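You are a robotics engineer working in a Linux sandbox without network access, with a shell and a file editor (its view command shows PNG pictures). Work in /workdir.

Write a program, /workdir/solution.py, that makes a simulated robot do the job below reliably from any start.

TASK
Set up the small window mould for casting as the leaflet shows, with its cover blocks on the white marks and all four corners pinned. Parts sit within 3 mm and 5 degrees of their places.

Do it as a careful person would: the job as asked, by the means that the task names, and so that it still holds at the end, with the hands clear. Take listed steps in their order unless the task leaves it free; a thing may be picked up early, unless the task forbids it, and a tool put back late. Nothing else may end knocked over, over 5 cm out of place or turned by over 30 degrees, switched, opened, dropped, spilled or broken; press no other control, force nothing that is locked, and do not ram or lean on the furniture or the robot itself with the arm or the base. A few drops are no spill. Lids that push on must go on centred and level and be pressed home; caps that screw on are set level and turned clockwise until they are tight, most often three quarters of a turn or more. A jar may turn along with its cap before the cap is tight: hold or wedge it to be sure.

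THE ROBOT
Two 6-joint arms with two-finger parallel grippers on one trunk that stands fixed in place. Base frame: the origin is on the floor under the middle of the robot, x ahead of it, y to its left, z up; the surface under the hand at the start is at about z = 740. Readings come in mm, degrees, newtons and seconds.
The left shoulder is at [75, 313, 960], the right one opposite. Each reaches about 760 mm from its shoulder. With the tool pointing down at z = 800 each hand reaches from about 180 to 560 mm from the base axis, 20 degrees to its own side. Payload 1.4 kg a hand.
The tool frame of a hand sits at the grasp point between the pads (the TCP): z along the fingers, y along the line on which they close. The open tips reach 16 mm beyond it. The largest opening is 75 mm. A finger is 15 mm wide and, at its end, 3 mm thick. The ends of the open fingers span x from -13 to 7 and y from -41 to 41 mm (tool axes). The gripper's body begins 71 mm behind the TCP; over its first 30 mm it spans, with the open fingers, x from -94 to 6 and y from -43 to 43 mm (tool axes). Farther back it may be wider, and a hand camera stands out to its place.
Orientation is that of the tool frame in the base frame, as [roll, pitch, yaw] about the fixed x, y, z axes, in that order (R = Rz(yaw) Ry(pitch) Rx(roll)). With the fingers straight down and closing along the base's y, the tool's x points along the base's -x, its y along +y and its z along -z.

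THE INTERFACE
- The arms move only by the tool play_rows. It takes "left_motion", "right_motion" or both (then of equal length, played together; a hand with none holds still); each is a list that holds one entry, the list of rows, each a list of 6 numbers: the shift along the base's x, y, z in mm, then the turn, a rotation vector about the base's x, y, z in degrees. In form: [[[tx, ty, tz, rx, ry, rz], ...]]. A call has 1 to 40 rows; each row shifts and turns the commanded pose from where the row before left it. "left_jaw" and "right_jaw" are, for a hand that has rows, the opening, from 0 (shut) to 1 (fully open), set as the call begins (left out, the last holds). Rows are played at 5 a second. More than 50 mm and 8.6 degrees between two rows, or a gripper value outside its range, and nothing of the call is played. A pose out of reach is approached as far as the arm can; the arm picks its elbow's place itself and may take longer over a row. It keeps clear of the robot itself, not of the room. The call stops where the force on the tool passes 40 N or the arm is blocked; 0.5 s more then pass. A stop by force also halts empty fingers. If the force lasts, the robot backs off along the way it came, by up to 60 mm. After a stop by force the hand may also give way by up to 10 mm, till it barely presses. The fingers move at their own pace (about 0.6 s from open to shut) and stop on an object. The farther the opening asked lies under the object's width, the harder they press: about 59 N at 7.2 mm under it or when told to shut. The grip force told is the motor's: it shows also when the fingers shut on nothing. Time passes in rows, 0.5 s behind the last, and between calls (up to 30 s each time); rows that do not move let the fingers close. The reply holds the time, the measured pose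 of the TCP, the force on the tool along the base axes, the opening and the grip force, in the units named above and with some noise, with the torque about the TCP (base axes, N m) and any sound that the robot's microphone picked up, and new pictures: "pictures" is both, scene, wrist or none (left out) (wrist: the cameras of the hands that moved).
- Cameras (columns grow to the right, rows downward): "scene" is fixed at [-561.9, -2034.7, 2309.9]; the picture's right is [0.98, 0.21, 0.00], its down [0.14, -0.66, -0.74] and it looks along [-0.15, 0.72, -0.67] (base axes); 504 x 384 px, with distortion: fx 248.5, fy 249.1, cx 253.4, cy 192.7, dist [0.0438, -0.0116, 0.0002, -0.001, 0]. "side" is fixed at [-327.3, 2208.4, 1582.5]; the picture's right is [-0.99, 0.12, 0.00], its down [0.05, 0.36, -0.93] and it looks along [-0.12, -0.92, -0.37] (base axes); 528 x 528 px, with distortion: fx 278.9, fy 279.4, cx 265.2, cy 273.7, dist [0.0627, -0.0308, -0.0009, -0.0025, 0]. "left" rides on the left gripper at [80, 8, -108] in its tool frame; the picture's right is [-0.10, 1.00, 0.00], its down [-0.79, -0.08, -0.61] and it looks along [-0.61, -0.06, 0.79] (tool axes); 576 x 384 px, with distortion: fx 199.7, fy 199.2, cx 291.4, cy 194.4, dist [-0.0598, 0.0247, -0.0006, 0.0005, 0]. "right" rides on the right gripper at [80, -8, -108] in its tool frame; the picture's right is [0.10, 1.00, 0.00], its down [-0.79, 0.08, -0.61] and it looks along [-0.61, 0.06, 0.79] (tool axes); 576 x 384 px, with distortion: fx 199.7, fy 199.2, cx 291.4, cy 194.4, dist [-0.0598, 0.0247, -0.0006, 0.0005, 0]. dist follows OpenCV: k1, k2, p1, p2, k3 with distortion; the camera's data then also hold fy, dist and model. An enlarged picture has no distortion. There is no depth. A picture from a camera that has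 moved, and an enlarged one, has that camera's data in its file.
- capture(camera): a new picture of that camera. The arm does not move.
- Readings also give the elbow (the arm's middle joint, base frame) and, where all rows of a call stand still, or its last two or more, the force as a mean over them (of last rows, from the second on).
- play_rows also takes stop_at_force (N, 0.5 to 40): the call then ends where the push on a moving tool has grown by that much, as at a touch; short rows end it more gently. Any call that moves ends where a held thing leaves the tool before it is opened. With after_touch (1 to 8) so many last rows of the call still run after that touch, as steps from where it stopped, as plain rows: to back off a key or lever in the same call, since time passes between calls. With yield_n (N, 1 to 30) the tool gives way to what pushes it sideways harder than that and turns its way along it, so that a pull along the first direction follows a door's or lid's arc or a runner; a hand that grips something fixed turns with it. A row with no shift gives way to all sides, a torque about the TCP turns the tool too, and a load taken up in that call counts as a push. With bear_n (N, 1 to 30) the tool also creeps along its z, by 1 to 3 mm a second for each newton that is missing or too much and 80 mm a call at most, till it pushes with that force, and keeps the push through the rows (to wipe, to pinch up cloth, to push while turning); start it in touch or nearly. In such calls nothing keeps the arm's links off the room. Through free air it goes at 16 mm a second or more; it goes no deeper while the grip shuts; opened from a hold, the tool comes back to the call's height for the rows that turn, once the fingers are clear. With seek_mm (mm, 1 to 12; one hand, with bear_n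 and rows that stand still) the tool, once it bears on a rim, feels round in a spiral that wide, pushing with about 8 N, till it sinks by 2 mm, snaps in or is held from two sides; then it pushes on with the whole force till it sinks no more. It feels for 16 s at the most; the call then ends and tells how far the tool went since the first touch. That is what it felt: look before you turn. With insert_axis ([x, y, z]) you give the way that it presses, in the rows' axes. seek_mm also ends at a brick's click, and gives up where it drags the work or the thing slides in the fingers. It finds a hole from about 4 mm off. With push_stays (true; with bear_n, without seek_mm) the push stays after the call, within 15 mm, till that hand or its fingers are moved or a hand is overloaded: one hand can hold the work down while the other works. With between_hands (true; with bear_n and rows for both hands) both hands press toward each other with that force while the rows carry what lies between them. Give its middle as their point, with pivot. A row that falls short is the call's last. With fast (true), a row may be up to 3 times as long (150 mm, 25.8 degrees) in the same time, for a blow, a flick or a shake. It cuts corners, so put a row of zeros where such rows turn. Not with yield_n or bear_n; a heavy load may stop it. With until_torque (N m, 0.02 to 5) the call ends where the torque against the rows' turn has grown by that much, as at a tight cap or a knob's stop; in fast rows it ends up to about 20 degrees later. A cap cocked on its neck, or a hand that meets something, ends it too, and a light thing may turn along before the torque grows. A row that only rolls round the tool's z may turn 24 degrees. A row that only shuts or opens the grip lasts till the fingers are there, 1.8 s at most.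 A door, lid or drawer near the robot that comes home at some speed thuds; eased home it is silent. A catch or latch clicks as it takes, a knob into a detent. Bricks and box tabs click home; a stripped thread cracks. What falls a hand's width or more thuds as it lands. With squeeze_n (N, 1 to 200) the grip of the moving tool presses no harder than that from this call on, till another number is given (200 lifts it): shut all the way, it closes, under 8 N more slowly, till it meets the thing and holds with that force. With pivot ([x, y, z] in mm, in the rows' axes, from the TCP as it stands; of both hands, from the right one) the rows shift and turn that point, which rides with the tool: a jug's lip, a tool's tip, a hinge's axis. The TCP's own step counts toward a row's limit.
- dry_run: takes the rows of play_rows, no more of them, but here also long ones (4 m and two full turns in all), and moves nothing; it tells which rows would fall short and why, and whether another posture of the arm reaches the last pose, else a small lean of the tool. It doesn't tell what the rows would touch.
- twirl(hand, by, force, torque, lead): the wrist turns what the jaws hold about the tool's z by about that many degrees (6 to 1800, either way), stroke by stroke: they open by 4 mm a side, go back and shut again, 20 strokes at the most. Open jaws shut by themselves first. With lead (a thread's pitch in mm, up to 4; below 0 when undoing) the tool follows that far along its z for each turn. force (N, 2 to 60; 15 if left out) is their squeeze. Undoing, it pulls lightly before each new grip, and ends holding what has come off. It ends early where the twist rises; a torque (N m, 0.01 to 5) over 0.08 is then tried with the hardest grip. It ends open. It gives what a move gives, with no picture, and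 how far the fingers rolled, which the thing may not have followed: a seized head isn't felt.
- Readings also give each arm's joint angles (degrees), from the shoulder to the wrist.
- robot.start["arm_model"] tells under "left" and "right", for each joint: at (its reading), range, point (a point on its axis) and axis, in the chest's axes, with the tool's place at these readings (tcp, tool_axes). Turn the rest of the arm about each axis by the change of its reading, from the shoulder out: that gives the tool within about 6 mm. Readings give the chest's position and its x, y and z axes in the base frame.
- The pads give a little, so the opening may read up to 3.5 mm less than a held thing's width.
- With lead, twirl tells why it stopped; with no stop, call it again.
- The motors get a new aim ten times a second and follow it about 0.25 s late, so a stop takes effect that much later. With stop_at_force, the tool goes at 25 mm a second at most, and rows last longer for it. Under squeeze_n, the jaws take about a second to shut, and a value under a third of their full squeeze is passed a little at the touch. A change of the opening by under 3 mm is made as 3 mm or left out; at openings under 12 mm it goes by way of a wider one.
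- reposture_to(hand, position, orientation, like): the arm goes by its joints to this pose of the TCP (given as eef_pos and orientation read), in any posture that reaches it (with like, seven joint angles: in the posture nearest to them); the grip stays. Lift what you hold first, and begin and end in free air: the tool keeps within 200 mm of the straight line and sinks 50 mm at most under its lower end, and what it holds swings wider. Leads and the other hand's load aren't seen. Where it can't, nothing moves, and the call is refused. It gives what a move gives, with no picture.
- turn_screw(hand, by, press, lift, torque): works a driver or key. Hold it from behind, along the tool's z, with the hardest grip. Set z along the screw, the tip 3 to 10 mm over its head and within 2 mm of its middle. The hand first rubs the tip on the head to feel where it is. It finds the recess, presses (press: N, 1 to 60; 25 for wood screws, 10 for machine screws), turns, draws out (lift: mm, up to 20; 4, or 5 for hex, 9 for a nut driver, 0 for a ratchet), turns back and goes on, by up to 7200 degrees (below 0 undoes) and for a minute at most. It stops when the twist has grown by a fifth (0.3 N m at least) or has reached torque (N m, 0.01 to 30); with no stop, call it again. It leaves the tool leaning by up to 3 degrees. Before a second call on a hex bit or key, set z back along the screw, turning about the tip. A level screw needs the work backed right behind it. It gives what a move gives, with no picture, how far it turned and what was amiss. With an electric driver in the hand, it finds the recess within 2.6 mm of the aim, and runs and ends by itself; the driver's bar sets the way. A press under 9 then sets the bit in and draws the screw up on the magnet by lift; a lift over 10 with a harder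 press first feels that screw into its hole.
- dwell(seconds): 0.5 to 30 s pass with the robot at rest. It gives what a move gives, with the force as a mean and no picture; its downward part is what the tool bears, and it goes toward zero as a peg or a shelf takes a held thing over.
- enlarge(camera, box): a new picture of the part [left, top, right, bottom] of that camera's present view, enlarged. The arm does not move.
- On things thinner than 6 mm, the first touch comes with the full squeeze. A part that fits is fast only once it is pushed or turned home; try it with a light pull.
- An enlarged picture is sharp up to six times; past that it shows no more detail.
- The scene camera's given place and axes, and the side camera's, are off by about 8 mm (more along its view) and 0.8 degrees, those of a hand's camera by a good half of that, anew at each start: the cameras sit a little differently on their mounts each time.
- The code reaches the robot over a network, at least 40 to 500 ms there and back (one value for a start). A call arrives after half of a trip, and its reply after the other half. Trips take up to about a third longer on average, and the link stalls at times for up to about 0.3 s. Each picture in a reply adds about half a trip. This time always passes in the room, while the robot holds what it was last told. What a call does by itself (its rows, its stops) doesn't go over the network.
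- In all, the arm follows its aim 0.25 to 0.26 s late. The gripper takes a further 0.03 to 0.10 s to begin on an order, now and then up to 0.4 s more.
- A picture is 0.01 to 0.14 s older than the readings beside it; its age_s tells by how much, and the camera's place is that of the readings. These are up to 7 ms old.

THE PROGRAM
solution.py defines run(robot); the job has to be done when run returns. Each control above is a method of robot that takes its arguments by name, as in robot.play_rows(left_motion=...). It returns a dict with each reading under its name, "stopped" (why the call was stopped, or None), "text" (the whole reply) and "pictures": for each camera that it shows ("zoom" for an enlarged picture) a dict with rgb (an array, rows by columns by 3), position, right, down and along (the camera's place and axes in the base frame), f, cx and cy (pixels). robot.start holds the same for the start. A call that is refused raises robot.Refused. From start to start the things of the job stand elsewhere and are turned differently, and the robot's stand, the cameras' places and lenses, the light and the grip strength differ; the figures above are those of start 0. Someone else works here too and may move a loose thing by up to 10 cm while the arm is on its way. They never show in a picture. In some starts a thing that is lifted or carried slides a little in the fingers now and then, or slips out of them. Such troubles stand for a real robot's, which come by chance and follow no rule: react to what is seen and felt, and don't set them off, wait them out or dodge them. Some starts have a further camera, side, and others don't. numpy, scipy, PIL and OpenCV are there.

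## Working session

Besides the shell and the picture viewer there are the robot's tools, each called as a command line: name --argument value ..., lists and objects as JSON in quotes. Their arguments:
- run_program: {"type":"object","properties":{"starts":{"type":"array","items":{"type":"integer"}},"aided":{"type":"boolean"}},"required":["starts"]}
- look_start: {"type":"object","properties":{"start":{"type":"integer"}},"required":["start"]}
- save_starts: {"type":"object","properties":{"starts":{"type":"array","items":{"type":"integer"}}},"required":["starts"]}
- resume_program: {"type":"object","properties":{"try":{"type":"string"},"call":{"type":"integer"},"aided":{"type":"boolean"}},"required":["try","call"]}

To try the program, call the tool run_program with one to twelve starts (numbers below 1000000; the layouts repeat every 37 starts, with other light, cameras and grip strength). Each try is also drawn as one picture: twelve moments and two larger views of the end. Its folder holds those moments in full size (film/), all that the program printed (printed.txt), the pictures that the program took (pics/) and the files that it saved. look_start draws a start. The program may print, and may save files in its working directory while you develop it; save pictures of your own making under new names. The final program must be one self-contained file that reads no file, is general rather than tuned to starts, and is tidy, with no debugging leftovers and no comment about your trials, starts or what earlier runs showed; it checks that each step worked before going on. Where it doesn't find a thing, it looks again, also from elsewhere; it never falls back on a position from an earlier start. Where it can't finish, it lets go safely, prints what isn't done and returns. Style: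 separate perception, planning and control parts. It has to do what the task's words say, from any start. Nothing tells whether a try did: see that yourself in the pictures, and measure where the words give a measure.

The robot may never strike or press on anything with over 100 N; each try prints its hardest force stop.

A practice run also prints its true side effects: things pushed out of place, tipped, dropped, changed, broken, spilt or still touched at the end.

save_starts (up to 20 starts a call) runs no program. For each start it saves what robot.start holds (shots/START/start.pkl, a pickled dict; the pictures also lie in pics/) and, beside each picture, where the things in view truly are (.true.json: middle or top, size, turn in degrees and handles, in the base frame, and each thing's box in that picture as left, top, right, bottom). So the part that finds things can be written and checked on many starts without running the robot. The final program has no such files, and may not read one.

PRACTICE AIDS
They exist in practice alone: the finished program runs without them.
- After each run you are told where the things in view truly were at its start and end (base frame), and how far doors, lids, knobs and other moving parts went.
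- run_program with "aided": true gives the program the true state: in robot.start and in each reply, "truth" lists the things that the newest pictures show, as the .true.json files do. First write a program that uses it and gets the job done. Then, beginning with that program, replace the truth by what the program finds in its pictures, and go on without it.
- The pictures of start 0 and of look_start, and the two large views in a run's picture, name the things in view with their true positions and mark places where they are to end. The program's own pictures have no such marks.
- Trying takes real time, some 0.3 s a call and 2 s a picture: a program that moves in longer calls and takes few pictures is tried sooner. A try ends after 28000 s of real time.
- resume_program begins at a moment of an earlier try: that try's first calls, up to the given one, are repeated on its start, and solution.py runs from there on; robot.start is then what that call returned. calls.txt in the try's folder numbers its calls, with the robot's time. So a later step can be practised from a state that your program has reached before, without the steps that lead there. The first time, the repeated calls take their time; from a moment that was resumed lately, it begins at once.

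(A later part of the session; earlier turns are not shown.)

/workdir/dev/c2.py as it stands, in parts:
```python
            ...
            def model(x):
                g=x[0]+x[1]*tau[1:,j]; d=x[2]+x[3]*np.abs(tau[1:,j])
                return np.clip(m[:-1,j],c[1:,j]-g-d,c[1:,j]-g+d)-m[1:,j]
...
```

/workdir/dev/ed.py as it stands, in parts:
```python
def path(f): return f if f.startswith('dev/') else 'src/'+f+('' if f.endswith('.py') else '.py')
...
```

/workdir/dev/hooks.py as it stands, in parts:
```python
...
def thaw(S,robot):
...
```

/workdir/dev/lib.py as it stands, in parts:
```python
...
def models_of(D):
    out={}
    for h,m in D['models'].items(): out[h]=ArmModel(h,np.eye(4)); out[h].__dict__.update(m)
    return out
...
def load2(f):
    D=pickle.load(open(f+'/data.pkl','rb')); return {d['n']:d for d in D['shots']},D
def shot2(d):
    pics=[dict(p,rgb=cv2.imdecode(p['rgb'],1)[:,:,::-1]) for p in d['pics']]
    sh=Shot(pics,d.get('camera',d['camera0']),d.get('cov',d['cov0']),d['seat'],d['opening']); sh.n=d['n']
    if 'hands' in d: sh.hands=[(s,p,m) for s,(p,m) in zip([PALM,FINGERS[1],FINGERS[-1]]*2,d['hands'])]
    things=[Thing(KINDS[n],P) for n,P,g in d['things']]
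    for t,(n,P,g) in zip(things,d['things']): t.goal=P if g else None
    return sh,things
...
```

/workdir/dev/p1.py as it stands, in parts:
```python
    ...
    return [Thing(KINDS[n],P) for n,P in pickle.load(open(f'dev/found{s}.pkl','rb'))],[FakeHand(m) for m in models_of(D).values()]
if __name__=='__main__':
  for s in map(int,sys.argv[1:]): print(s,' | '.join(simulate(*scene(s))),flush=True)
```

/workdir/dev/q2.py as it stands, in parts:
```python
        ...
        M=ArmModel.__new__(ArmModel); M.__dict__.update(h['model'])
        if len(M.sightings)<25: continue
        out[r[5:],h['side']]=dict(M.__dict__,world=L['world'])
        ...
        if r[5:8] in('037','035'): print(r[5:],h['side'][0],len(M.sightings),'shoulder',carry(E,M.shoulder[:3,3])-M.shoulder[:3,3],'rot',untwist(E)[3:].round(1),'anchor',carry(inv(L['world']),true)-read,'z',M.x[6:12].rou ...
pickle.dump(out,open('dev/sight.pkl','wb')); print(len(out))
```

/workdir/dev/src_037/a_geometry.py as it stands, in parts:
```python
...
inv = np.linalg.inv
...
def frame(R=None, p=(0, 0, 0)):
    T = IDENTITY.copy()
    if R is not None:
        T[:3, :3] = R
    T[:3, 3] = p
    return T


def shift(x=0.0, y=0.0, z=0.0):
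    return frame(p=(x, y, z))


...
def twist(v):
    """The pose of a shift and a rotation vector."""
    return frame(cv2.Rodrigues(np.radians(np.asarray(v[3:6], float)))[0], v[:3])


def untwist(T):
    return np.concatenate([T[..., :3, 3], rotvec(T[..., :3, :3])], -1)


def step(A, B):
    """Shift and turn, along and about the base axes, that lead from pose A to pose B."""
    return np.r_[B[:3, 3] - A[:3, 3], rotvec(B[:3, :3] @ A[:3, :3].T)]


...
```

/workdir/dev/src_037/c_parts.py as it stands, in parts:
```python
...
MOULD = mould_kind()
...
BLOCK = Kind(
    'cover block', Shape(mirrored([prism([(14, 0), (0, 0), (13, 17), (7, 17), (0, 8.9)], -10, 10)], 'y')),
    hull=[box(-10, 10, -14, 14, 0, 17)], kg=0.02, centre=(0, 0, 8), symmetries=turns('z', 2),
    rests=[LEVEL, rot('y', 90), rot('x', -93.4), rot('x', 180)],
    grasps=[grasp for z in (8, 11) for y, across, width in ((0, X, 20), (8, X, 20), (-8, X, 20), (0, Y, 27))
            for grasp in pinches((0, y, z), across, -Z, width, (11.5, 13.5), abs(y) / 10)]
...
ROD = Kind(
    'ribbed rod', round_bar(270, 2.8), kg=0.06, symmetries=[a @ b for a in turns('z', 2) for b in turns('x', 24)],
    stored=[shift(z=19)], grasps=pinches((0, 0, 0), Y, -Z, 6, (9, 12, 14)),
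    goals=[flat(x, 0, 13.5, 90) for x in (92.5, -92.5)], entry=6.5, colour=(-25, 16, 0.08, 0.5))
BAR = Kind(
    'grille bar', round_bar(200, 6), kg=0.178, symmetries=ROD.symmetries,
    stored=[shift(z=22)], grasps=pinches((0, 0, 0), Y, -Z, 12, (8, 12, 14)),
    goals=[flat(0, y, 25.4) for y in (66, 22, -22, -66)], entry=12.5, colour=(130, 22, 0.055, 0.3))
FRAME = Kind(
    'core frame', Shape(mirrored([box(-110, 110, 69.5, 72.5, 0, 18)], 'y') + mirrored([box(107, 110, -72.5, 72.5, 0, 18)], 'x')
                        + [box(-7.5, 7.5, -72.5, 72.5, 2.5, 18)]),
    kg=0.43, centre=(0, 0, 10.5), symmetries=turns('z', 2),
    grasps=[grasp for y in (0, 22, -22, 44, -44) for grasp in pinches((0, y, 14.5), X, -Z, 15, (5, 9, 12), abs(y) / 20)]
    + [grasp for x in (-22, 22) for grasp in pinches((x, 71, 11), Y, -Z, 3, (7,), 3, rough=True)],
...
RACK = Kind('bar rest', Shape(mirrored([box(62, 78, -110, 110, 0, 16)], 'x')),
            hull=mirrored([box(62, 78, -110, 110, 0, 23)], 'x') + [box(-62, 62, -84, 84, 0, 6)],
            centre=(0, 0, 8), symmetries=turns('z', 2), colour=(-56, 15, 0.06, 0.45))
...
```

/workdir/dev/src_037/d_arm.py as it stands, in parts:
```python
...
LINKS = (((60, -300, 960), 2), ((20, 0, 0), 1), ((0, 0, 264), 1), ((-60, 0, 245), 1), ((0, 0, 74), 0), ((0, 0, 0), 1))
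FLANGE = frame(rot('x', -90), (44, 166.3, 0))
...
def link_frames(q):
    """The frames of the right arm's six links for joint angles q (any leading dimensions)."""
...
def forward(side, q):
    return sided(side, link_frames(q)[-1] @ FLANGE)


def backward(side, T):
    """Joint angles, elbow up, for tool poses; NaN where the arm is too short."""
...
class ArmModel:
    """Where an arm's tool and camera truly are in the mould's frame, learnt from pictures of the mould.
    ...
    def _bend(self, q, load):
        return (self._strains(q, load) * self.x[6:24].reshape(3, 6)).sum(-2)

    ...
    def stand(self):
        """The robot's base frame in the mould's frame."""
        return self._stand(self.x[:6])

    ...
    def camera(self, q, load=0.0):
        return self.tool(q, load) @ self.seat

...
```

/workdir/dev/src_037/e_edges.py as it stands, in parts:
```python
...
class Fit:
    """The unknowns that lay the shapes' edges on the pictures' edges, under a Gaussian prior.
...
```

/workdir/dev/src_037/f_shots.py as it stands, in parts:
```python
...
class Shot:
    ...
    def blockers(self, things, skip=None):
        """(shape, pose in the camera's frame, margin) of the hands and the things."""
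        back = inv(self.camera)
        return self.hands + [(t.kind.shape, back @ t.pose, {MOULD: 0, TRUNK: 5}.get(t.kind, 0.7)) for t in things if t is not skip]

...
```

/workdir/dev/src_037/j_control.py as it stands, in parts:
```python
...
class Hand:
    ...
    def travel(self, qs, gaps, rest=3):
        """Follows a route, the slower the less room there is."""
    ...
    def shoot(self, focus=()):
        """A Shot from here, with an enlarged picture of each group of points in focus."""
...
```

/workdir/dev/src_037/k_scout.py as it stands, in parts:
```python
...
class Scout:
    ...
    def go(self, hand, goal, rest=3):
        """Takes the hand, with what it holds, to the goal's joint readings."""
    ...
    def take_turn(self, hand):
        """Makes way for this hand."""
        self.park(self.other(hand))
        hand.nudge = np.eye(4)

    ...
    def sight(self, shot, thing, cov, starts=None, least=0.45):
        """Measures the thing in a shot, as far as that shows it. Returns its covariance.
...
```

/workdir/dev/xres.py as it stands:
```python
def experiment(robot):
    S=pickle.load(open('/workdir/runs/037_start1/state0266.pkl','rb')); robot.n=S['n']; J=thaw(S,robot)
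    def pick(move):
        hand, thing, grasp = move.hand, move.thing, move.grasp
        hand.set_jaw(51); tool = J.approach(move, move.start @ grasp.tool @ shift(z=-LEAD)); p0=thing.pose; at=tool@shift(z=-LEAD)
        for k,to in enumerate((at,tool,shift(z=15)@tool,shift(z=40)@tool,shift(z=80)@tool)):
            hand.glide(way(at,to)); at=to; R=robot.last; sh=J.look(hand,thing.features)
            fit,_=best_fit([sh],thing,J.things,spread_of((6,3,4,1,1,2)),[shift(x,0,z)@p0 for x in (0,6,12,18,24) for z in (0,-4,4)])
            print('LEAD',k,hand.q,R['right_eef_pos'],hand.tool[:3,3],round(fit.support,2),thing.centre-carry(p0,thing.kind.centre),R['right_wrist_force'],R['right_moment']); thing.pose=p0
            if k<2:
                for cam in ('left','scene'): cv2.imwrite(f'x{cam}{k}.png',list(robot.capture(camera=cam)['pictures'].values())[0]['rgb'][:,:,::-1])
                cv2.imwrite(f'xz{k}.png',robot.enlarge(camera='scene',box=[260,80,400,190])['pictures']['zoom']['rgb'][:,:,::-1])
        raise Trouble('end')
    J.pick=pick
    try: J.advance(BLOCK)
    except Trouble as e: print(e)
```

```bash
cd /workdir && export OMP_NUM_THREADS=1 && cat > dev/fb.py <<'E'
from lib import *
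from scipy.optimize import least_squares
A=pickle.load(open('dev/sight.pkl','rb'))
def jac(q):
    F=link_frames(q); tcp=(F[-1]@FLANGE)[...,:3,3]
    ax=np.stack([f[...,:3,a] for f,(_,a) in zip(F,LINKS)],-1); p=np.stack([f[...,:3,3] for f in F],-1)
    return np.concatenate([np.cross(ax,tcp[...,None]-p,axis=-2),ax],-2),tcp
def cams(d,x,q,load,mode,lam=0,w=300,at=0):
    M=ArmModel.__new__(ArmModel); M.__dict__.update(d); M.x=x; side=M.side
    b=M._bend(q,load)
    if mode=='A': return d['world']@M.shoulder@twist(x[:6])@inv(M.shoulder)@forward(side,q+b)@M.seat
    c=x[:3]*(1,-1 if side=='left' else 1,1)
    J,tcp=jac(q+at*b); J=J*np.r_[1,1,1,w,w,w][:,None]
    if mode=='B': e=np.r_[c,0,0,0]
    if mode=='P': J=J[:,:3]; e=c
    dq=np.degrees((J.swapaxes(-1,-2)@np.linalg.solve(J@J.swapaxes(-1,-2)+lam**2*np.eye(len(e)),np.broadcast_to(e,(len(q),len(e)))[...,None]))[...,0])
    return d['world']@M.shoulder@twist(np.r_[0,0,0,x[3:6]])@inv(M.shoulder)@forward(side,q+b+dq)@M.seat
def fit(d,mode,extra=(),**k):
    q,load,cam,root=(np.array(c) for c in zip(*d['sightings'],*extra))
    def res(x):
        m=(root@untwist(inv(cams(d,x,q,load,mode,**k))@cam)[...,None])[...,0]
        s=(m**2).sum(1); wt=np.sqrt(20*np.log1p(s/20)/np.maximum(s,1e-9))
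        return np.r_[(m*wt[:,None]).ravel(),(x-ArmModel.MEAN)/ArmModel.SPREAD]
    M=ArmModel.__new__(ArmModel); M.__dict__.update(d); x=d['x'].copy(); x[:6]=untwist(inv(M.shoulder)@inv(d['world'])@M.stand@M.shoulder)
    r=least_squares(res,x,max_nfev=8,x_scale=ArmModel.SPREAD); return 2*r.cost,r.x
if __name__=='__main__':
    keys=[k for k in A if k[0][:3] in('035','037')]
    for mode,k in (('A',{}),('B',dict(lam=0)),('B',dict(lam=0,at=1)),('B',dict(lam=10)),('B',dict(lam=20)),('B',dict(lam=30))):
        c=[fit(A[key],mode,**k)[0] for key in keys]; print(mode,k,round(sum(c)),np.round(c).astype(int))
    print([len(A[k]['sightings']) for k in keys])
E
time python dev/fb.py
```

```text
A {} 5156 [458 160  99 186 547 413 138 409 369 299 100 211 372 226 374 244 295 257]
B {'lam': 0} 5163 [485 159  98 184 449 413 137 530 368 302 101 199 389 203 361 241 289 255]
B {'lam': 0, 'at': 1} 5142 [477 159  99 198 456 413 135 478 369 299 102 206 386 203 369 243 293 255]
B {'lam': 10} 4939 [433 158  98 160 473 414 139 378 370 303 100 192 378 187 368 241 291 255]
B {'lam': 20} 5290 [507 159  98 190 587 414 151 276 385 312  97 240 408 271 387 242 303 264]
B {'lam': 30} 7132 [812 164  98 367 796 415 173 750 412 338  97 401 529 500 416 245 329 288]
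[94, 62, 34, 40, 90, 81, 30, 52, 97, 75, 36, 59, 92, 64, 80, 80, 69, 67]
real	0m40.346s
user	0m39.799s
sys	0m0.473s
```

```bash
cd /workdir && export OMP_NUM_THREADS=1 && cat > dev/q2.py <<'E'
from fb import *
if not os.path.exists('dev/far.pkl'):
  S,D=load2('runs/040_start1'); far=[]
  for n in sorted(S)[1:]:
    sh,things=shot2(S[n]); marks=[t for t in things if t.kind in(BAR,ROD,FRAME,RACK) or t.kind is BLOCK and t.goal is None]; best=None; c0=sh.camera
    for dx in (0,-8,-16,-24):
        sh.camera=shift(dx)@c0
        for sg in (3,1.5):
            back=inv(sh.camera)
            sights=[s for t in marks for s in sh.sights(t.kind.shape,lambda x,seen=back@t.pose:inv(twist(x))@seen,sh.blockers(things,t),gap=3)]
            f=Fit(sights,np.diag([sg,sg,sg,sg/3,sg/3,sg/3])**2); sh.camera=sh.camera@twist(f.x)
        if best is None or f.score>best[0]: best=f.score,f.support,sh.camera
    far.append((S[n]['q'],best[2]))
  pickle.dump(far,open('dev/far.pkl','wb'))
far=pickle.load(open('dev/far.pkl','rb')); fq=np.array([f[0] for f in far])
keys=[k for k in A if k[0][:3] in('035','037') and np.abs(A[k]['x'][9])>3]; print(keys)
k1=('037_start1','right'); seat=models_of(load2('runs/040_start1')[1])['right'].seat
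for mode,k in [('A',{})]+[('B',dict(lam=l,w=w,at=at)) for at in (0,1) for w in (100,300,1000) for l in (8,12,16,20)]:
    c=[fit(A[key],mode,**k) for key in keys]; x=c[keys.index(k1)][1]; P=cams(A[k1],x,fq,0,mode,**k)
    print(mode,k,round(sum(a for a,_ in c)),[round(a) for a,_ in c],np.array([step(p,f[1])[0] for p,f in zip(P,far)]).round(1),x[0].round(1))
E
time python dev/q2.py
```

```text
[('035_start15', 'left'), ('035_start5', 'right'), ('035_start9', 'left'), ('037_start1', 'right'), ('037_start11', 'right'), ('037_start19', 'right')]
A {} 2037 [458, 186, 547, 409, 211, 226] [ -1.7  -1.5  -2.   -4.1  -5.8 -13.7 -18.5] -32.9
B {'lam': 8, 'w': 100, 'at': 0} 1982 [477, 176, 582, 278, 223, 246] [-0.6 -0.4  0.3 -0.7 -0.9 -5.5 -8.3] -30.3
B {'lam': 12, 'w': 100, 'at': 0} 3192 [718, 306, 798, 591, 349, 431] [ -0.4  -0.2  -0.   -1.6  -2.7 -10.  -14.8] -34.1
B {'lam': 16, 'w': 100, 'at': 0} 4897 [1033, 490, 1054, 1100, 536, 684] [ -0.9  -0.6  -1.1  -3.3  -5.  -14.  -19.7] -35.3
B {'lam': 20, 'w': 100, 'at': 0} 6383 [1321, 644, 1301, 1499, 707, 912] [ -1.6  -1.4  -2.4  -4.9  -7.  -16.6 -22.6] -34.2
B {'lam': 8, 'w': 300, 'at': 0} 1886 [447, 167, 463, 428, 193, 189] [-0.7 -0.6  0.5 -0.1  0.1 -1.7 -1.6] -27.0
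B {'lam': 12, 'w': 300, 'at': 0} 1775 [425, 155, 487, 325, 193, 190] [-0.8 -0.6  0.3 -0.6 -0.8 -4.3 -6.1] -28.2
B {'lam': 16, 'w': 300, 'at': 0} 1795 [440, 159, 528, 245, 207, 217] [ -0.7  -0.5   0.1  -1.1  -1.7  -7.  -10.5] -30.1
B {'lam': 20, 'w': 300, 'at': 0} 2070 [507, 190, 587, 276, 240, 271] [ -0.5  -0.4  -0.1  -1.7  -2.7  -9.7 -14.7] -32.3
B {'lam': 8, 'w': 1000, 'at': 0} 1937 [458, 172, 456, 465, 194, 192] [-0.7 -0.6  0.6 -0.   0.3 -1.1 -0.4] -26.6
B {'lam': 12, 'w': 1000, 'at': 0} 1835 [435, 161, 467, 393, 192, 187] [-0.8 -0.6  0.3 -0.5 -0.4 -3.2 -4.2] -27.4
B {'lam': 16, 'w': 1000, 'at': 0} 1769 [424, 155, 486, 316, 195, 192] [-0.8 -0.6  0.1 -1.  -1.3 -5.7 -8.3] -28.4
B {'lam': 20, 'w': 1000, 'at': 0} 1811 [442, 162, 515, 271, 207, 214] [ -0.7  -0.6  -0.1  -1.5  -2.3  -8.3 -12.4] -29.9
B {'lam': 8, 'w': 100, 'at': 1} 2030 [468, 183, 595, 305, 231, 248] [-0.4 -0.3  0.6 -0.4 -0.6 -4.9 -7.3] -30.0
B {'lam': 12, 'w': 100, 'at': 1} 3201 [695, 309, 807, 602, 359, 431] [  0.2   0.4   0.8  -0.6  -1.5  -8.4 -12.9] -33.7
B {'lam': 16, 'w': 100, 'at': 1} 4878 [1009, 491, 1059, 1093, 544, 683] [ -0.1   0.1  -0.2  -2.2  -3.7 -12.3 -17.7] -34.9
B {'lam': 20, 'w': 100, 'at': 1} 6309 [1296, 636, 1303, 1461, 705, 908] [ -0.9  -0.6  -1.5  -3.8  -5.7 -14.8 -20.5] -34.1
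B {'lam': 8, 'w': 300, 'at': 1} 1900 [444, 181, 473, 408, 200, 193] [-0.7 -0.6  0.2 -0.7 -0.7 -3.7 -4.5] -26.9
B {'lam': 12, 'w': 300, 'at': 1} 1817 [423, 166, 500, 333, 201, 195] [-0.7 -0.5  0.2 -0.8 -1.1 -5.  -7. ] -28.2
B {'lam': 16, 'w': 300, 'at': 1} 1831 [432, 162, 544, 263, 213, 218] [ -0.6  -0.4   0.2  -1.   -1.6  -6.8 -10.1] -30.0
B {'lam': 20, 'w': 300, 'at': 1} 2063 [490, 185, 605, 273, 244, 267] [ -0.3  -0.2   0.2  -1.3  -2.2  -9.1 -14. ] -32.3
B {'lam': 8, 'w': 1000, 'at': 1} 1937 [454, 186, 465, 434, 202, 196] [-0.7 -0.6  0.2 -0.7 -0.7 -3.5 -4.2] -26.6
B {'lam': 12, 'w': 1000, 'at': 1} 1862 [433, 174, 478, 385, 200, 192] [-0.8 -0.6  0.1 -0.9 -1.1 -4.7 -6.2] -27.4
B {'lam': 16, 'w': 1000, 'at': 1} 1813 [423, 165, 499, 327, 202, 197] [-0.8 -0.6 -0.  -1.2 -1.6 -6.3 -9. ] -28.5
B {'lam': 20, 'w': 1000, 'at': 1} 1847 [436, 165, 530, 286, 212, 217] [ -0.7  -0.5  -0.1  -1.5  -2.3  -8.3 -12.4] -30.0
real	1m14.184s
user	1m13.457s
sys	0m0.672s
```

```bash
cd /workdir && export OMP_NUM_THREADS=1 && cat > dev/q2.py <<'E'
from fb import *
far=pickle.load(open('dev/far.pkl','rb'))
root=np.diag(1/np.array([1,1,1,.3,.3,.3])); extra=[(q,np.zeros(6),c,root) for q,c in far]
for key in (('037_start1','right'),('035_start9','left')):
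  d=A[key]; ex=extra if key[1]=='right' else []
  q,load,cam,root=(np.array(c) for c in zip(*d['sightings'],*ex))
  k=dict(lam=10,w=1000); cost,x=fit(d,'B',ex,**k); P=cams(d,x,q,load,'B',**k); seat=d['nominal_seat']@twist(x[24:])
  s=((root@untwist(inv(P)@cam)[...,None])[...,0]**2).sum(1); print(key,cost,x[:6].round(1))
  for i in np.argsort(-s)[:14]: print(i,round(s[i]),q[i].round().astype(int),step(P[i]@inv(seat),cam[i]@inv(seat)).round(1),'L' if load[i].any() else '')
E
time python dev/q2.py
```

```text
('037_start1', 'right') 481.1529489903918 [-27.4  -3.1   7.4  -0.3  -1.3  -0. ]
39 243 [  5  71  33  44  66 -38] [ 4.7  3.7 -3.4 -0.   1.3  0.5] 
35 120 [  9  61  32  74  99 -41] [ 5.1  1.9  0.3 -0.1  0.8  0.7] 
49 51 [ 15  61  36  69 106 -34] [ 0.5  0.9 -1.8 -0.1  1.   0.4] 
10 39 [-10  64  33  57  85 -63] [ 4.5 -2.1  0.3 -0.2  0.8  0.4] 
32 39 [  6  62  37  53  77 -46] [ 1.8  0.2 -1.3 -0.1  0.6  0.1] 
28 27 [ 4 59 37 67 74 29] [ 1.6 -0.9  1.2  0.1  0.6 -0. ] 
17 26 [-13  60  35  64  80 -64] [ 3.7 -2.4  0.7 -0.2  0.4  0.3] 
48 25 [  1  63  41  56  90 -69] [ 2.6 -0.1  0.3 -0.1  0.1  0.1] 
18 12 [ 25  56  76  42  43 -74] [ 0.4  0.3 -0.1  0.2  0.1  0.1] L
47 12 [-36  18  89  67  89 -75] [ 0.6 -0.5 -0.7  0.1 -0.1  0.6] 
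12 11 [ 14 -12 116  72  74  12] [-1.4 -0.7  2.2 -0.1 -0.1 -0.1] 
52 11 [ 1 68 50 31 90 -1] [-0.8 -0.4  0.9  0.2  0.3  0.6] 
23 11 [23 58 60 52 97 21] [-0.2 -0.  -0.2  0.1 -0.2 -0.1] 
11 10 [10 52 41 77 94 40] [-0.4 -0.9  1.6  0.1  0.3 -0.2] 
('035_start9', 'left') 460.60639324873046 [16.   1.6 -1.   0.  -1.3  0.3]
56 55 [ 26  75  33  61  73 -62] [-0.2 -1.3 -1.7  0.2  0.6 -0.1] L
31 27 [ 52  13 132   0  70 -32] [-0.8 -2.1 -0.3 -0.1 -0.3  0. ] L
88 22 [ 52  47  81  38  35 -78] [-2.1 -1.1 -0.6  0.2  0.1 -0.4] 
30 17 [ 52  14 133  -1  69 -32] [-0.7 -1.7  0.2 -0.2 -0.2  0.1] L
67 14 [ 37  43  34  71  66 -48] [ 0.6 -1.4 -0.8  0.4 -0.   0. ] 
57 14 [ 25  69  35  61  73 -63] [-0.1 -0.7 -0.3 -0.   0.3 -0.2] 
33 13 [ 37  65  40  63  81 -52] [ 0.3 -2.1 -0.7 -0.2 -0.1 -0.2] L
45 13 [ 12  31  79  76 100  81] [ 1.2 -1.1 -0.6 -0.  -0.2 -0.3] 
86 10 [ 6 56 85 73 86  8] [-0.6  0.5  0.9  0.2  0.2  0.4] 
20 10 [30 40 65 76 77 19] [ 1.1  1.3 -0.2 -0.1 -0.2  0.1] 
48 10 [-24 -20 113  58  70 -44] [-0.1 -0.3  1.2  0.3  0.   0.1] 
22 10 [ 54  26 114   7 124  47] [-0.5 -1.1 -0.2 -0.2 -0.2 -0.1] L
13 10 [ 33  10 104  65  87   9] [ 1.3  1.1  0.3  0.1 -0.4  0.1] 
16 9 [  68   46   84   45   90 -112] [ 0.9  0.3  0.5 -0.   0.2  0. ] L
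real	0m3.387s
user	0m2.878s
sys	0m0.503s
```

```bash
cd /workdir && export OMP_NUM_THREADS=1 && cat > dev/q2.py <<'E'
from fb import *
far=pickle.load(open('dev/far.pkl','rb'))
root=np.diag(1/np.array([.7,.7,.7,.2,.2,.2])); extra=[(q,np.zeros(6),c,root) for q,c in far]; fq=np.array([f[0] for f in far])
key=('037_start1','right'); d=A[key]; seat=d['nominal_seat']@twist(d['x'][24:])
q,load,cam,root=(np.array(c) for c in zip(*d['sightings'],*extra))
near=q[:,2]>55; dd=dict(d,sightings=[s for s,n in zip(d['sightings'],near) if n])
k=dict(lam=0,w=1000); cost,x=fit(dd,'B',**k); print(cost,near.sum(),x[:12].round(1))
M=ArmModel.__new__(ArmModel); M.__dict__.update(d); M.x=x; seat=M.seat
stand=d['world']@M.shoulder@twist(np.r_[0,0,0,x[3:6]])@inv(M.shoulder)
true=backward('right',inv(stand)@cam@inv(seat)); pred=backward('right',inv(stand)@cams(d,x,q,load,'B',**k)@inv(seat)); b=M._bend(q,load)
for i in np.argsort(q[:,2])[:22]:
    cov=inv(root[i].T@root[i]); print(i,q[i].round().astype(int),'seen',(true-q-b)[i][1:4].round(1),'undamped',(pred-q-b)[i][1:4].round(1),'sum',(true-pred)[i][1:4].sum().round(1),np.sqrt(np.diag(cov)).round(1))
E
time python dev/q2.py
```

```text
86.63454109702099 29 [-29.6  -3.6   3.5  -0.2  -1.3   0.1   0.    1.   -0.3  -6.6  -0.4   1.8]
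58 [ 1 79 31 37 90 -1] seen [-19.2  37.9 -18.3] undamped [-21.7  43.3 -21.6] sum 0.5 [0.7 0.7 0.7 0.2 0.2 0.2]
35 [  9  61  32  74  99 -41] seen [-13.9  26.1 -11. ] undamped [-19.4  36.6 -17.2] sum 1.2 [0.8 0.8 0.9 0.2 0.2 0.2]
10 [-10  64  33  57  85 -63] seen [-13.5  25.3 -10.5] undamped [-18.5  35.2 -16.6] sum 1.2 [1.4 0.9 1.8 0.2 0.2 0.2]
39 [  5  71  33  44  66 -38] seen [-14.2  27.8 -11.8] undamped [-19.7  38.5 -18.7] sum 1.8 [0.8 0.8 0.8 0.2 0.2 0.2]
57 [ 1 78 34 37 90 -2] seen [-17.1  33.6 -16.1] undamped [-18.7  37.2 -18.5] sum 0.5 [0.7 0.7 0.7 0.2 0.2 0.2]
17 [-13  60  35  64  80 -64] seen [-12.2  22.5  -9.3] undamped [-16.   29.9 -13.7] sum 0.8 [1.3 1.  1.9 0.2 0.2 0.2]
49 [ 15  61  36  69 106 -34] seen [-13.   24.5 -10. ] undamped [-16.4  30.7 -14.2] sum 1.3 [0.7 0.8 0.8 0.2 0.2 0.2]
32 [  6  62  37  53  77 -46] seen [-13.   24.5 -10.4] undamped [-16.2  30.5 -14.3] sum 1.1 [0.8 0.8 0.8 0.2 0.2 0.2]
28 [ 4 59 37 67 74 29] seen [-12.8  23.4  -9.5] undamped [-15.9  29.5 -13.5] sum 1.0 [1.1 0.9 0.8 0.2 0.2 0.2]
29 [ -1  55  39  65  77 -49] seen [-12.3  22.   -9.1] undamped [-14.5  26.4 -11.8] sum 0.6 [0.8 0.9 1.1 0.2 0.2 0.2]
56 [ 1 75 40 34 90 -2] seen [-13.6  26.5 -12.5] undamped [-14.8  29.2 -14.4] sum 0.4 [0.7 0.7 0.7 0.2 0.2 0.2]
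48 [  1  63  41  56  90 -69] seen [-12.1  22.4  -9.9] undamped [-14.3  26.8 -12.5] sum 0.5 [0.9 1.  1.2 0.2 0.2 0.2]
11 [10 52 41 77 94 40] seen [-11.7  20.3  -7.9] undamped [-13.4  24.  -10.5] sum 0.7 [1.  1.  0.9 0.2 0.2 0.2]
55 [ 1 72 42 34 90 -2] seen [-12.5  24.1 -11.1] undamped [-13.5  26.4 -12.9] sum 0.5 [0.7 0.7 0.7 0.2 0.2 0.2]
27 [ 17  63  42  49 116 -53] seen [-11.5  21.5  -9. ] undamped [-13.2  24.7 -11.2] sum 0.8 [0.8 1.2 0.8 0.2 0.2 0.2]
33 [ 15  58  44  53 108 -39] seen [-11.1  20.4  -8.6] undamped [-12.4  22.7 -10.1] sum 0.5 [0.7 0.8 0.6 0.2 0.2 0.2]
30 [  5  53  45  57  90 -49] seen [-11.1  19.8  -8.2] undamped [-12.4  22.1  -9.7] sum 0.4 [0.8 0.9 0.9 0.2 0.2 0.2]
45 [ 29  50  45  77  99 -62] seen [-10.4  18.1  -7.3] undamped [-11.2  19.4  -8.1] sum 0.2 [0.7 1.  0.8 0.2 0.2 0.2]
54 [ 1 70 45 33 90 -2] seen [-11.4  21.8 -10. ] undamped [-12.4  24.  -11.6] sum 0.4 [0.7 0.7 0.7 0.2 0.2 0.2]
36 [ 15  55  46  68 108 -50] seen [-10.8  19.5  -8.2] undamped [-11.9  21.4  -9.3] sum 0.3 [0.7 0.9 0.9 0.2 0.2 0.2]
31 [ -9  51  48  64  72 -57] seen [-10.2  17.7  -7.1] undamped [-10.8  18.8  -7.7] sum 0.1 [0.8 0.9 1.2 0.2 0.2 0.2]
52 [ 1 68 50 31 90 -1] seen [-10.6  19.8  -8.7] undamped [-11.   21.1 -10.1] sum 0.5 [0.7 0.7 0.7 0.2 0.2 0.2]
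real	0m3.688s
user	0m3.080s
sys	0m0.587s
```

```bash
cd /workdir && export OMP_NUM_THREADS=1 && cat > dev/q2.py <<'E'
import fb
from fb import *
UP,FO=264,np.hypot(60,245); CR=np.degrees(np.arctan2(60,245))
def span_of(q): return UP*np.exp(1j*np.radians(q[...,1]))+FO*np.exp(1j*np.radians(q[...,1]+q[...,2]-CR))
def with_span(q,s):
    b=np.arccos(np.clip((abs(s)**2-UP**2-FO**2)/(2*UP*FO),-1,1)); q2=np.degrees(np.angle(s/(UP+FO*np.exp(1j*b)))); q3=np.degrees(b)+CR
    o=q.copy(); o[...,1]=q2; o[...,2]=q3; o[...,3]=q[...,1:4].sum(-1)-q2-q3; return o
QR=backward('right',frame(np.diag([-1.0, 1, -1]), (440, -300, 880)))
def cams2(d,x,q,load,mode,u0=2,a=1,g=1):
    M=ArmModel.__new__(ArmModel); M.__dict__.update(d); M.x=x; side=M.side
    b=q+M._bend(q,load); c=(forward('right',QR)-forward('right',QR+M._bend(QR,0)*(0,0,1,1,1,1)))[:3,3]
    s=span_of(b); u=s/abs(s); cr=u.real*c[2]+u.imag*(c[0]*np.cos(np.radians(q[:,0]))+c[1]*np.sin(np.radians(q[:,0])))
    K=a*cr*u0+g*cr**2/4
    return d['world']@M.shoulder@twist(x[:6])@inv(M.shoulder)@forward(side,with_span(b,s-u*K/(UP+FO-abs(s)+u0)))@M.seat
fb.cams=cams2
far=pickle.load(open('dev/far.pkl','rb')); fq=np.array([f[0] for f in far])
keys=[k for k in A if k[0][:3] in('035','037') and np.abs(A[k]['x'][9])>3]; k1=('037_start1','right')
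for k in [dict(u0=2,a=0,g=0)]+[dict(u0=u,a=a,g=g) for u,a in ((0,0),(1,1),(2,1),(2,0),(4,1)) for g in (.7,1,1.3)]:
    c=[fit(A[key],'C',**k) for key in keys]; x=c[keys.index(k1)][1]; P=cams2(A[k1],x,fq,0,'C',**k)
    print(k,round(sum(a for a,_ in c)),[round(a) for a,_ in c],np.array([step(p,f[1])[0] for p,f in zip(P,far)]).round(1),x[0].round(1))
E
time python dev/q2.py
```

```text
{'u0': 2, 'a': 0, 'g': 0} 2037 [458, 186, 547, 409, 211, 226] [ -1.7  -1.5  -2.   -4.1  -5.8 -13.7 -18.5] -32.9
{'u0': 0, 'a': 0, 'g': 0.7} 1825 [430, 178, 434, 342, 204, 236] [-1.2 -1.  -0.5 -1.7 -2.1 -5.8 -6.9] -27.6
{'u0': 0, 'a': 0, 'g': 1} 1935 [446, 196, 431, 389, 213, 261] [-0.9 -0.8 -0.1 -1.1 -1.3 -4.2 -4.7] -26.3
{'u0': 0, 'a': 0, 'g': 1.3} 2082 [467, 213, 457, 431, 224, 289] [-0.8 -0.6  0.2 -0.7 -0.6 -3.  -3.1] -25.4
{'u0': 1, 'a': 1, 'g': 0.7} 1728 [425, 166, 428, 306, 197, 205] [-1.2 -1.  -0.7 -2.1 -2.7 -7.2 -9.3] -28.7
{'u0': 1, 'a': 1, 'g': 1} 1809 [424, 178, 446, 342, 201, 218] [-1.  -0.8 -0.3 -1.4 -1.8 -5.5 -7. ] -27.3
{'u0': 1, 'a': 1, 'g': 1.3} 1941 [435, 192, 483, 382, 208, 239] [-0.8 -0.6  0.  -0.9 -1.1 -4.2 -5.2] -26.2
{'u0': 2, 'a': 1, 'g': 0.7} 1752 [448, 165, 438, 292, 202, 205] [ -1.3  -1.1  -0.9  -2.4  -3.2  -8.6 -11.4] -29.9
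{'u0': 2, 'a': 1, 'g': 1} 1769 [427, 167, 469, 310, 197, 199] [-1.1 -0.9 -0.5 -1.7 -2.3 -6.8 -9. ] -28.2
{'u0': 2, 'a': 1, 'g': 1.3} 1861 [423, 178, 512, 343, 199, 208] [-0.9 -0.7 -0.1 -1.2 -1.5 -5.4 -7.1] -27.0
{'u0': 2, 'a': 0, 'g': 0.7} 1778 [424, 170, 446, 315, 201, 222] [-1.1 -0.9 -0.6 -1.8 -2.4 -6.9 -9.1] -28.1
{'u0': 2, 'a': 0, 'g': 1} 1844 [434, 183, 428, 352, 207, 239] [-0.9 -0.7 -0.2 -1.3 -1.6 -5.4 -7.2] -26.8
{'u0': 2, 'a': 0, 'g': 1.3} 1949 [449, 198, 436, 390, 216, 261] [-0.7 -0.5  0.2 -0.8 -0.9 -4.3 -5.7] -25.8
{'u0': 4, 'a': 1, 'g': 0.7} 2062 [541, 197, 482, 333, 237, 273] [ -1.4  -1.2  -1.3  -3.1  -4.3 -11.1 -15.2] -32.2
{'u0': 4, 'a': 1, 'g': 1} 1915 [489, 173, 523, 291, 213, 226] [ -1.2  -1.   -0.8  -2.3  -3.2  -9.  -12.4] -30.2
{'u0': 4, 'a': 1, 'g': 1.3} 1886 [453, 167, 568, 295, 201, 203] [ -1.   -0.8  -0.4  -1.7  -2.4  -7.5 -10.4] -28.6
real	0m49.666s
user	0m48.992s
sys	0m0.584s
```

```bash
cd /workdir && export OMP_NUM_THREADS=1 && cat > dev/xres.py <<'E'
def experiment(robot):
    S=pickle.load(open('/workdir/runs/037_start1/state0266.pkl','rb')); robot.n=S['n']; J=thaw(S,robot)
    hand=J.hands[1]; J.take_turn(hand); q0=np.array([5,69,33,46,66,-38.]); N=np.array([0,-.5,1,-.5,0,0])
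    J.go(hand,q0)
    def shot(tag):
        sh=hand.shoot(); c0=sh.camera; best=None
        for dx in (0,-6,-12,-18,-24,-32,-40):
            sh.camera=shift(dx)@c0; sh.cov=np.diag([3,3,3,.6,.6,.6])**2
            for _ in range(2):
                back=inv(sh.camera); sights=sh.sights(MOULD.shape,lambda x,seen=back:inv(twist(x))@seen,sh.blockers(J.things,J.mould),gap=3)
                f=Fit(sights,sh.cov); sh.camera=sh.camera@twist(f.x)
            if best is None or f.score>best[0]: best=f.score,f.support,sh.camera
        sh.rec['camera']=best[2]; print(tag,hand.q,round(best[1],2),step(c0@inv(hand.model.seat),best[2]@inv(hand.model.seat)))
    shot('arrive'); robot.dwell(seconds=5); shot('dwell')
    for q3 in (60,50,42,37,33,30,27,24,21,33):
        hand.travel(np.linspace(hand.q,q0+N*(q3-33),5),np.full(5,10.),rest=8); shot('q3')
E
python dev/mk.py dev/hooks.py dev/xres.py; cat src/f_shots.py | sed -n 95,279p
```

```text
built 2659 lines
    ground = cv2.medianBlur(white.astype(np.uint8), 41).astype(np.float32)
    count, labels, stats, centres = cv2.connectedComponentsWithStats(((white > 1.45 * ground + 10) & (white > 110)).astype(np.uint8))
    found = []
    for i in (i for i in range(1, count) if stats[i, 4] >= 12):
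        p = shot.on_level(centres[i] + np.array([(0, 0), (1, 0), (0, 1)]), level)
        area = stats[i, 4] * norm(np.cross(p[1] - p[0], p[2] - p[0]))
        patch = (labels == i).astype(np.uint8)
        rim = cv2.dilate(patch, np.ones((13, 13))) > cv2.dilate(patch, np.ones((5, 5)))
        dark = np.percentile(white[rim], 80) / np.percentile(white[patch > 0], 70)
        if 150 < area < 1500 and dark < 0.68 and norm(p[0, :2] - shot.camera[:2, 3]) < 700:
            found.append((min(area, 700) * (1 - dark), p[0, :2]))
    return [place for _, place in sorted(found, key=lambda mark: -mark[0])]


def find_mould(shot):
    """The mould's pose, from pairs of white marks checked by its edges, or None."""
    marks, guesses = white_marks(shot, 0.0)[:5], []
    for (a, b), (i, j) in itertools.product(itertools.combinations(marks, 2), itertools.permutations(range(4), 2)):
        span = MARKS[j] - MARKS[i]
        if i < 2 and abs(norm(b - a) / norm(span) - 1) < 0.13:
            yaw = np.degrees(np.arctan2(*(b - a)[::-1]) - np.arctan2(*span[::-1]))
            pose = flat(*((a + b) / 2 - rot('z', yaw)[:2, :2] @ (MARKS[i] + MARKS[j]) / 2), 0, wrap(yaw, 180))
            places = carry(pose, np.c_[MARKS, np.zeros(4)])[:, :2]
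            guesses.append((sum(max(0, 1 - norm(places - mark, axis=1).min() / 35) for mark in marks), pose))
    for _, pose in sorted(guesses, key=lambda guess: -guess[0])[:8]:
        for spread in ([8, 8, 10, 2.5, 2.5, 3], [3, 3, 4, 1, 1, 1]):
            seen = inv(shot.camera) @ pose
            fit = Fit(shot.sights(MOULD.shape, lambda x: seen @ twist(x), shot.hands, gap=4), spread_of(spread))
            pose = pose @ twist(fit.x)
        if fit.support > 0.62 and fit.count > 150:
            return pose
    return None


def fix_camera(shot, things, widen=2.0):
    """Measures the camera's place against the mould and the parts that are in it. Tells whether that worked."""
    marks = [t for t in things if t.kind is MOULD or (t.goal is not None and t.kind in (FRAME, LONG_WALL, SHORT_WALL))]
    cov = shot.cov * widen ** 2
    for _ in range(2 if np.sqrt(np.trace(cov[:3, :3])) > 12 else 1):
        back = inv(shot.camera)
        sights = [sight for t in marks for sight in shot.sights(
            t.kind.shape, lambda x, seen=back @ t.pose: inv(twist(x)) @ seen, shot.blockers(things, t), gap=4)]
        fit = Fit(sights, cov)
        if fit.count < 80 or fit.support < 0.45:
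            return False
        shot.camera, shot.cov = shot.camera @ twist(fit.x), fit.cov
        cov = np.diag([2, 2, 2, 0.6, 0.6, 0.6]) ** 2
    return True


def nudged(pose, centre, x):
    """The pose, shifted and turned about the centre by a twist along the world's axes."""
    return shift(*centre) @ twist(x) @ shift(*-centre) @ pose


def is_standing_pin(thing):
    return thing.kind is PIN and lean_of(thing.pose) < 20


def spread_of(sigmas, axes=np.eye(3)):
    """The covariance of a twist along the world's axes, from standard deviations along other axes."""
    root = np.kron(np.eye(2), axes) * (np.array(sigmas) + 0.01)
    return root @ root.T


def doubt(cov):
    """The standard deviation of a place, in the direction in which it is known worst."""
    return np.sqrt(np.linalg.eigvalsh(cov[:3, :3])[-1])


def fit_thing(shots, thing, things, cov, search):
    """The Fit of a twist about the thing's centre that lays it on the shots' edges."""
    pose, centre = thing.pose, thing.centre
    return Fit([sight for shot in shots for sight in shot.sights(
        thing.kind.shape, lambda x, back=inv(shot.camera): back @ nudged(pose, centre, x), shot.blockers(things, thing),
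        gap=2.0 if thing.kind.small else 3.0)], cov, search)


def best_fit(shots, thing, things, cov, starts):
    """Gives the thing the pose that explains the edges best. Returns the Fit and the start that led there.

    A wide search can be lured away by strong edges nearby, so a narrow one is a rival to it.
    """
    tried = []
    for start, shares in [(starts[0], (0.1, 0.1))] + [(start, (1.0, 0.16)) for start in starts]:
        thing.pose = start
        for share, search in zip(shares, (True, False)):
            fit = fit_thing(shots, thing, things, share * cov, search)
            thing.pose = nudged(thing.pose, thing.centre, fit.x)
        tried.append((fit, start, thing.pose))
        if len(starts) == 1 and thing.kind.small and fit.support > 0.88:
            break
    fit, start, thing.pose = max(tried, key=lambda entry: entry[0].score)
    return fit, start


def rival_poses(thing, slides=(0,), turned=True):
    """Poses that a rough sighting leaves open: slid along the thing's length, or turned where it rests."""
    kind, yaws = thing.kind, (0,)
    if turned and kind.small and not is_standing_pin(thing):
        yaws = range(0, 180 if kind is BLOCK else 360, 30)
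    elif turned and len(kind.symmetries) == 1:
        yaws = (0, 180)
    return [nudged(thing.pose @ shift(slide), carry(thing.pose, kind.middle), (0, 0, 0, 0, 0, yaw))
            for slide in (slides if kind in (LONG_WALL, SHORT_WALL) else (0,)) for yaw in yaws]


def tumbled_poses(thing):
    """The poses of a small thing in all the ways it can lie at its place; the rival poses of a large one."""
    kind = thing.kind
    if not kind.small:
        return rival_poses(thing, (0, -12, 12))
    place = np.r_[carry(thing.pose, kind.middle)[:2], carry(thing.pose, kind.painted.corners)[:, 2].min()]
    poses = [thing.pose]
    for rest, yaw in itertools.product(kind.lies, range(0, 360, 30)):
        pose = flat(*place, yaw) @ shift(*-carry(rest, kind.middle)[:2]) @ rest
        if all(Thing(kind, pose).misfit(other)[1] > 5 for other in poses):
            poses.append(pose)
    return poses


def slipped_poses(thing, tool):
    """The poses of a held thing after it has slid or turned between the pads."""
    pads = tool @ shift(z=11)
    return [pads @ frame(rot('y', turn), (x, 0, z)) @ inv(pads) @ thing.pose
            for turn, x, z in itertools.product((0, 14, -14, 28, -28), (0, 7, -7), (0, 7, -7))]


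def bar_ends(shot, thing, things):
    """For each end of a round bar that the shot shows: how far along its axis it is off, and the variance of that.

    The end is where the bar's side stops looking as it does farther in.
    """
    half, radius = thing.kind.shape.corners[:, :2].max(0)
    eye, beyond = carry(inv(thing.pose), shot.camera[:3, 3]), np.arange(-70, 36, 0.25)
    angles = np.arctan2(eye[2], eye[1]) + np.radians(np.linspace(-36, 36, 5))
    for sign in (1, -1):
        side = np.stack(np.broadcast_arrays(sign * (half + beyond[:, None]), radius * np.cos(angles), radius * np.sin(angles)), -1)
        side = carry(thing.pose, side)
        unhidden, found = shot.shows(side[:, 2], things, thing), []
        for view in shot.views:
            local = carry(inv(view.stated) @ shot.views[0].stated @ inv(shot.camera), side)
            seen, pixels = unhidden & view.shows(local[:, 2]), view.project(local)
            red, green, blue = np.log(view.colours(pixels) + 8).transpose(2, 0, 1)
            looks = ndimage.gaussian_filter1d(np.dstack([red - green, blue - green, green / 4]), 1.5, axis=0)
            end = -18.0
            for _ in range(2):
                inner = seen & (beyond < end - 3) & (beyond > end - 30)
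                if inner.sum() < 30:
                    break
                unlike = norm(looks - np.median(looks[inner], axis=0), axis=2).mean(1)
                evidence = np.clip(1 - unlike / (2 * np.percentile(unlike[inner], 75) + 0.035), -0.7, 0.7) * seen
                total = np.cumsum(evidence)
                k = np.argmax(total)
                end = beyond[k]
            else:
                if 40 < k < len(beyond) - 24 and seen[k - 16:k + 16].all() and total[k] - total[k + 20] > 4:
                    mm_per_pixel = 0.25 / norm(pixels[k + 1, 2] - pixels[k, 2])
                    face = radius * max(sign * eye[0] - half, 0) / norm(eye[1:])
                    found.append((sign * (end - face), 0.3 + mm_per_pixel ** 2 + face ** 2))
        if found:
            yield min(found, key=lambda entry: entry[1])


def measure(shot, thing, things, cov, starts=None):
    """Corrects the thing's pose, whose covariance is cov, and the camera's by the edges of one shot.

    What the picture shows of their relative pose is shared out by how uncertain each is.
    Returns the Fit and the thing's new covariance.
    """
    A = adjoint(shift(*-thing.centre) @ shot.camera)
    both = cov + A @ shot.cov @ A.T
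    fit, start = best_fit([shot], thing, things, both, starts or [thing.pose])
    seen, centre, gain = thing.pose, carry(start, thing.kind.centre), cov @ inv(both)
    thing.pose = nudged(start, centre, gain @ np.r_[thing.centre - centre, step(start, seen)[3:]])
    shot.camera = thing.pose @ inv(seen) @ shot.camera
    cov = cov - gain @ cov + gain @ inv(inv(both) + fit.information) @ gain.T
    ends = np.array(list(bar_ends(shot, thing, things) if thing.kind.shape.endless else ()))
    if len(ends):
        slide, weight = np.average(ends[:, 0], weights=1 / ends[:, 1], returned=True)
        along = np.r_[thing.pose[:3, 0], 0, 0, 0]
        gain = cov @ along / (along @ both @ along + 1 / weight + (np.var(ends[:, 0]) if len(ends) == 2 else 1.5))
        thing.pose, cov = thing.pose @ shift(gain @ along * slide), cov - np.outer(gain, along @ cov)
    return fit, cov
```

resume_program --try "037_start1" --call 266 --aided true

```text
start 1: the program ran to its end; ended at 915 s after 24 calls; force stops 0; side effects: none; picture: runs/042_start1/film.png
truly, at the start (base frame, mm): cover block middle [678.0, -461.0, 748.0], turned -5.0 degrees; cover block middle [683.0, -297.0, 748.0], turned 129.0 degrees; cover block middle [349.0, -489.0, 748.0], turned 24.0 degrees; cover block middle [539.0, -485.0, 748.0], turned -106.0 degrees; short grille bar middle [458.0, -226.0, 762.0], turned 7.0 degrees; short grille bar middle [462.0, -264.0, 762.0], turned 7.0 degrees; short grille bar middle [467.0, -302.0, 762.0], turned 7.0 degrees; short grille bar middle [471.0, -339.0, 762.0], turned 7.0 degrees; ribbed rod middle [476.0, -377.0, 759.0], turned 7.0 degrees; ribbed rod middle [481.0, -415.0, 759.0], turned 7.0 degrees; core frame middle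 [695.0, -17.0, 749.0], turned -100.0 degrees; long mould wall middle [486.0, 350.0, 765.0], turned -3.0 degrees; long mould wall middle [494.0, 476.0, 765.0], turned 176.0 degrees; short mould wall middle [417.0, 220.0, 767.0], turned 1.0 degrees; short mould wall middle [434.0, 287.0, 767.0], turned -2.0 degrees; corner pin middle [618.0, 241.0, 767.0], turned -163.0 degrees
truly, at the end (base frame, mm): cover block middle [522.0, -100.0, 753.0], turned 90.0 degrees; cover block middle [683.0, -297.0, 748.0], turned 129.0 degrees; cover block middle [522.0, 101.0, 753.0], turned 90.0 degrees; short grille bar middle [458.0, -226.0, 762.0], turned 7.0 degrees; short grille bar middle [462.0, -264.0, 762.0], turned 7.0 degrees; short grille bar middle [467.0, -302.0, 762.0], turned 7.0 degrees; short grille bar middle [471.0, -339.0, 762.0], turned 7.0 degrees; core frame middle [695.0, -17.0, 749.0], turned -100.0 degrees; long mould wall middle [486.0, 350.0, 765.0], turned -3.0 degrees; long mould wall middle [494.0, 476.0, 765.0], turned 176.0 degrees; short mould wall middle [417.0, 220.0, 767.0], turned 1.0 degrees; short mould wall middle [434.0, 287.0, 767.0], turned -2.0 degrees; corner pin middle [618.0, 241.0, 767.0], turned -163.0 degrees; corner pin middle [775.0, 347.0, 749.0], turned 180.0 degrees; corner pin middle [735.0, 234.0, 749.0], turned 103.0 degrees; corner pin middle [634.0, 177.0, 749.0], turned 88.0 degrees
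q3 [  5.   68.7  34.2  45.9  66.  -38.1] 0.94 [-12.    0.7  -2.6   0.3  -0.3  -0.3]
calls 290 t 914.6 cpu 16 placed 3
wall {'play_rows': 17, 'nplay_rows': 11, 'play_rowsP': 9, 'nplay_rowsP': 12, 'dwell': 2, 'ndwell': 1}
```

```bash
cd /workdir && cat runs/042_start1/log.txt | cut -c1-200
```

```text
arrive [  5.   68.8  32.8  45.6  66.2 -38. ] 0.95 [-11.1   1.1  -0.4  -0.   -0.6  -0. ]
dwell [  4.9  68.8  32.8  45.7  66.1 -38. ] 0.96 [-11.1   2.   -2.7   0.2  -0.2  -0.2]
q3 [  5.1  56.   59.3  33.   65.9 -37.8] 0.94 [ 0.7  1.4  0.4 -0.  -0.2 -0.2]
q3 [  5.1  61.2  49.   37.9  66.1 -38. ] 0.91 [-1.1  2.3 -0.6  0.3 -0.3 -0.2]
q3 [  4.9  64.4  42.5  41.2  66.  -38.1] 0.95 [-3.9  2.  -0.5  0.2 -0.4 -0.1]
q3 [  4.9  65.9  39.7  42.7  66.  -38. ] 0.94 [-4.8  1.2 -0.8  0.  -0.2 -0.2]
q3 [  4.8  69.1  31.6  46.2  65.8 -38.1] 0.92 [-12.8   0.9  -3.5   0.3  -0.3  -0.2]
q3 [  4.8  72.9  26.5  49.8  66.  -38. ] 0.94 [-22.8   0.   -3.8   0.2  -0.3  -0.1]
q3 [  4.9  69.7  31.7  46.6  66.1 -38.1] 0.96 [-15.2   1.4  -1.4   0.1  -0.5   0.1]
q3 [  5.1  73.6  23.   50.9  66.  -37.9] 0.92 [-35.3  -0.7  -5.9  -0.2  -0.4  -0.1]
q3 [  4.8  72.7  24.8  49.3  65.8 -38.1] 0.91 [-37.9  -2.   -6.4  -0.1  -0.5  -0.2]
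q3 [  5.   68.7  34.2  45.9  66.  -38.1] 0.94 [-12.    0.7  -2.6   0.3  -0.3  -0.3]
calls 290 t 914.6 cpu 16 placed 3
wall {'play_rows': 17, 'nplay_rows': 11, 'play_rowsP': 9, 'nplay_rowsP': 12, 'dwell': 2, 'ndwell': 1}
```

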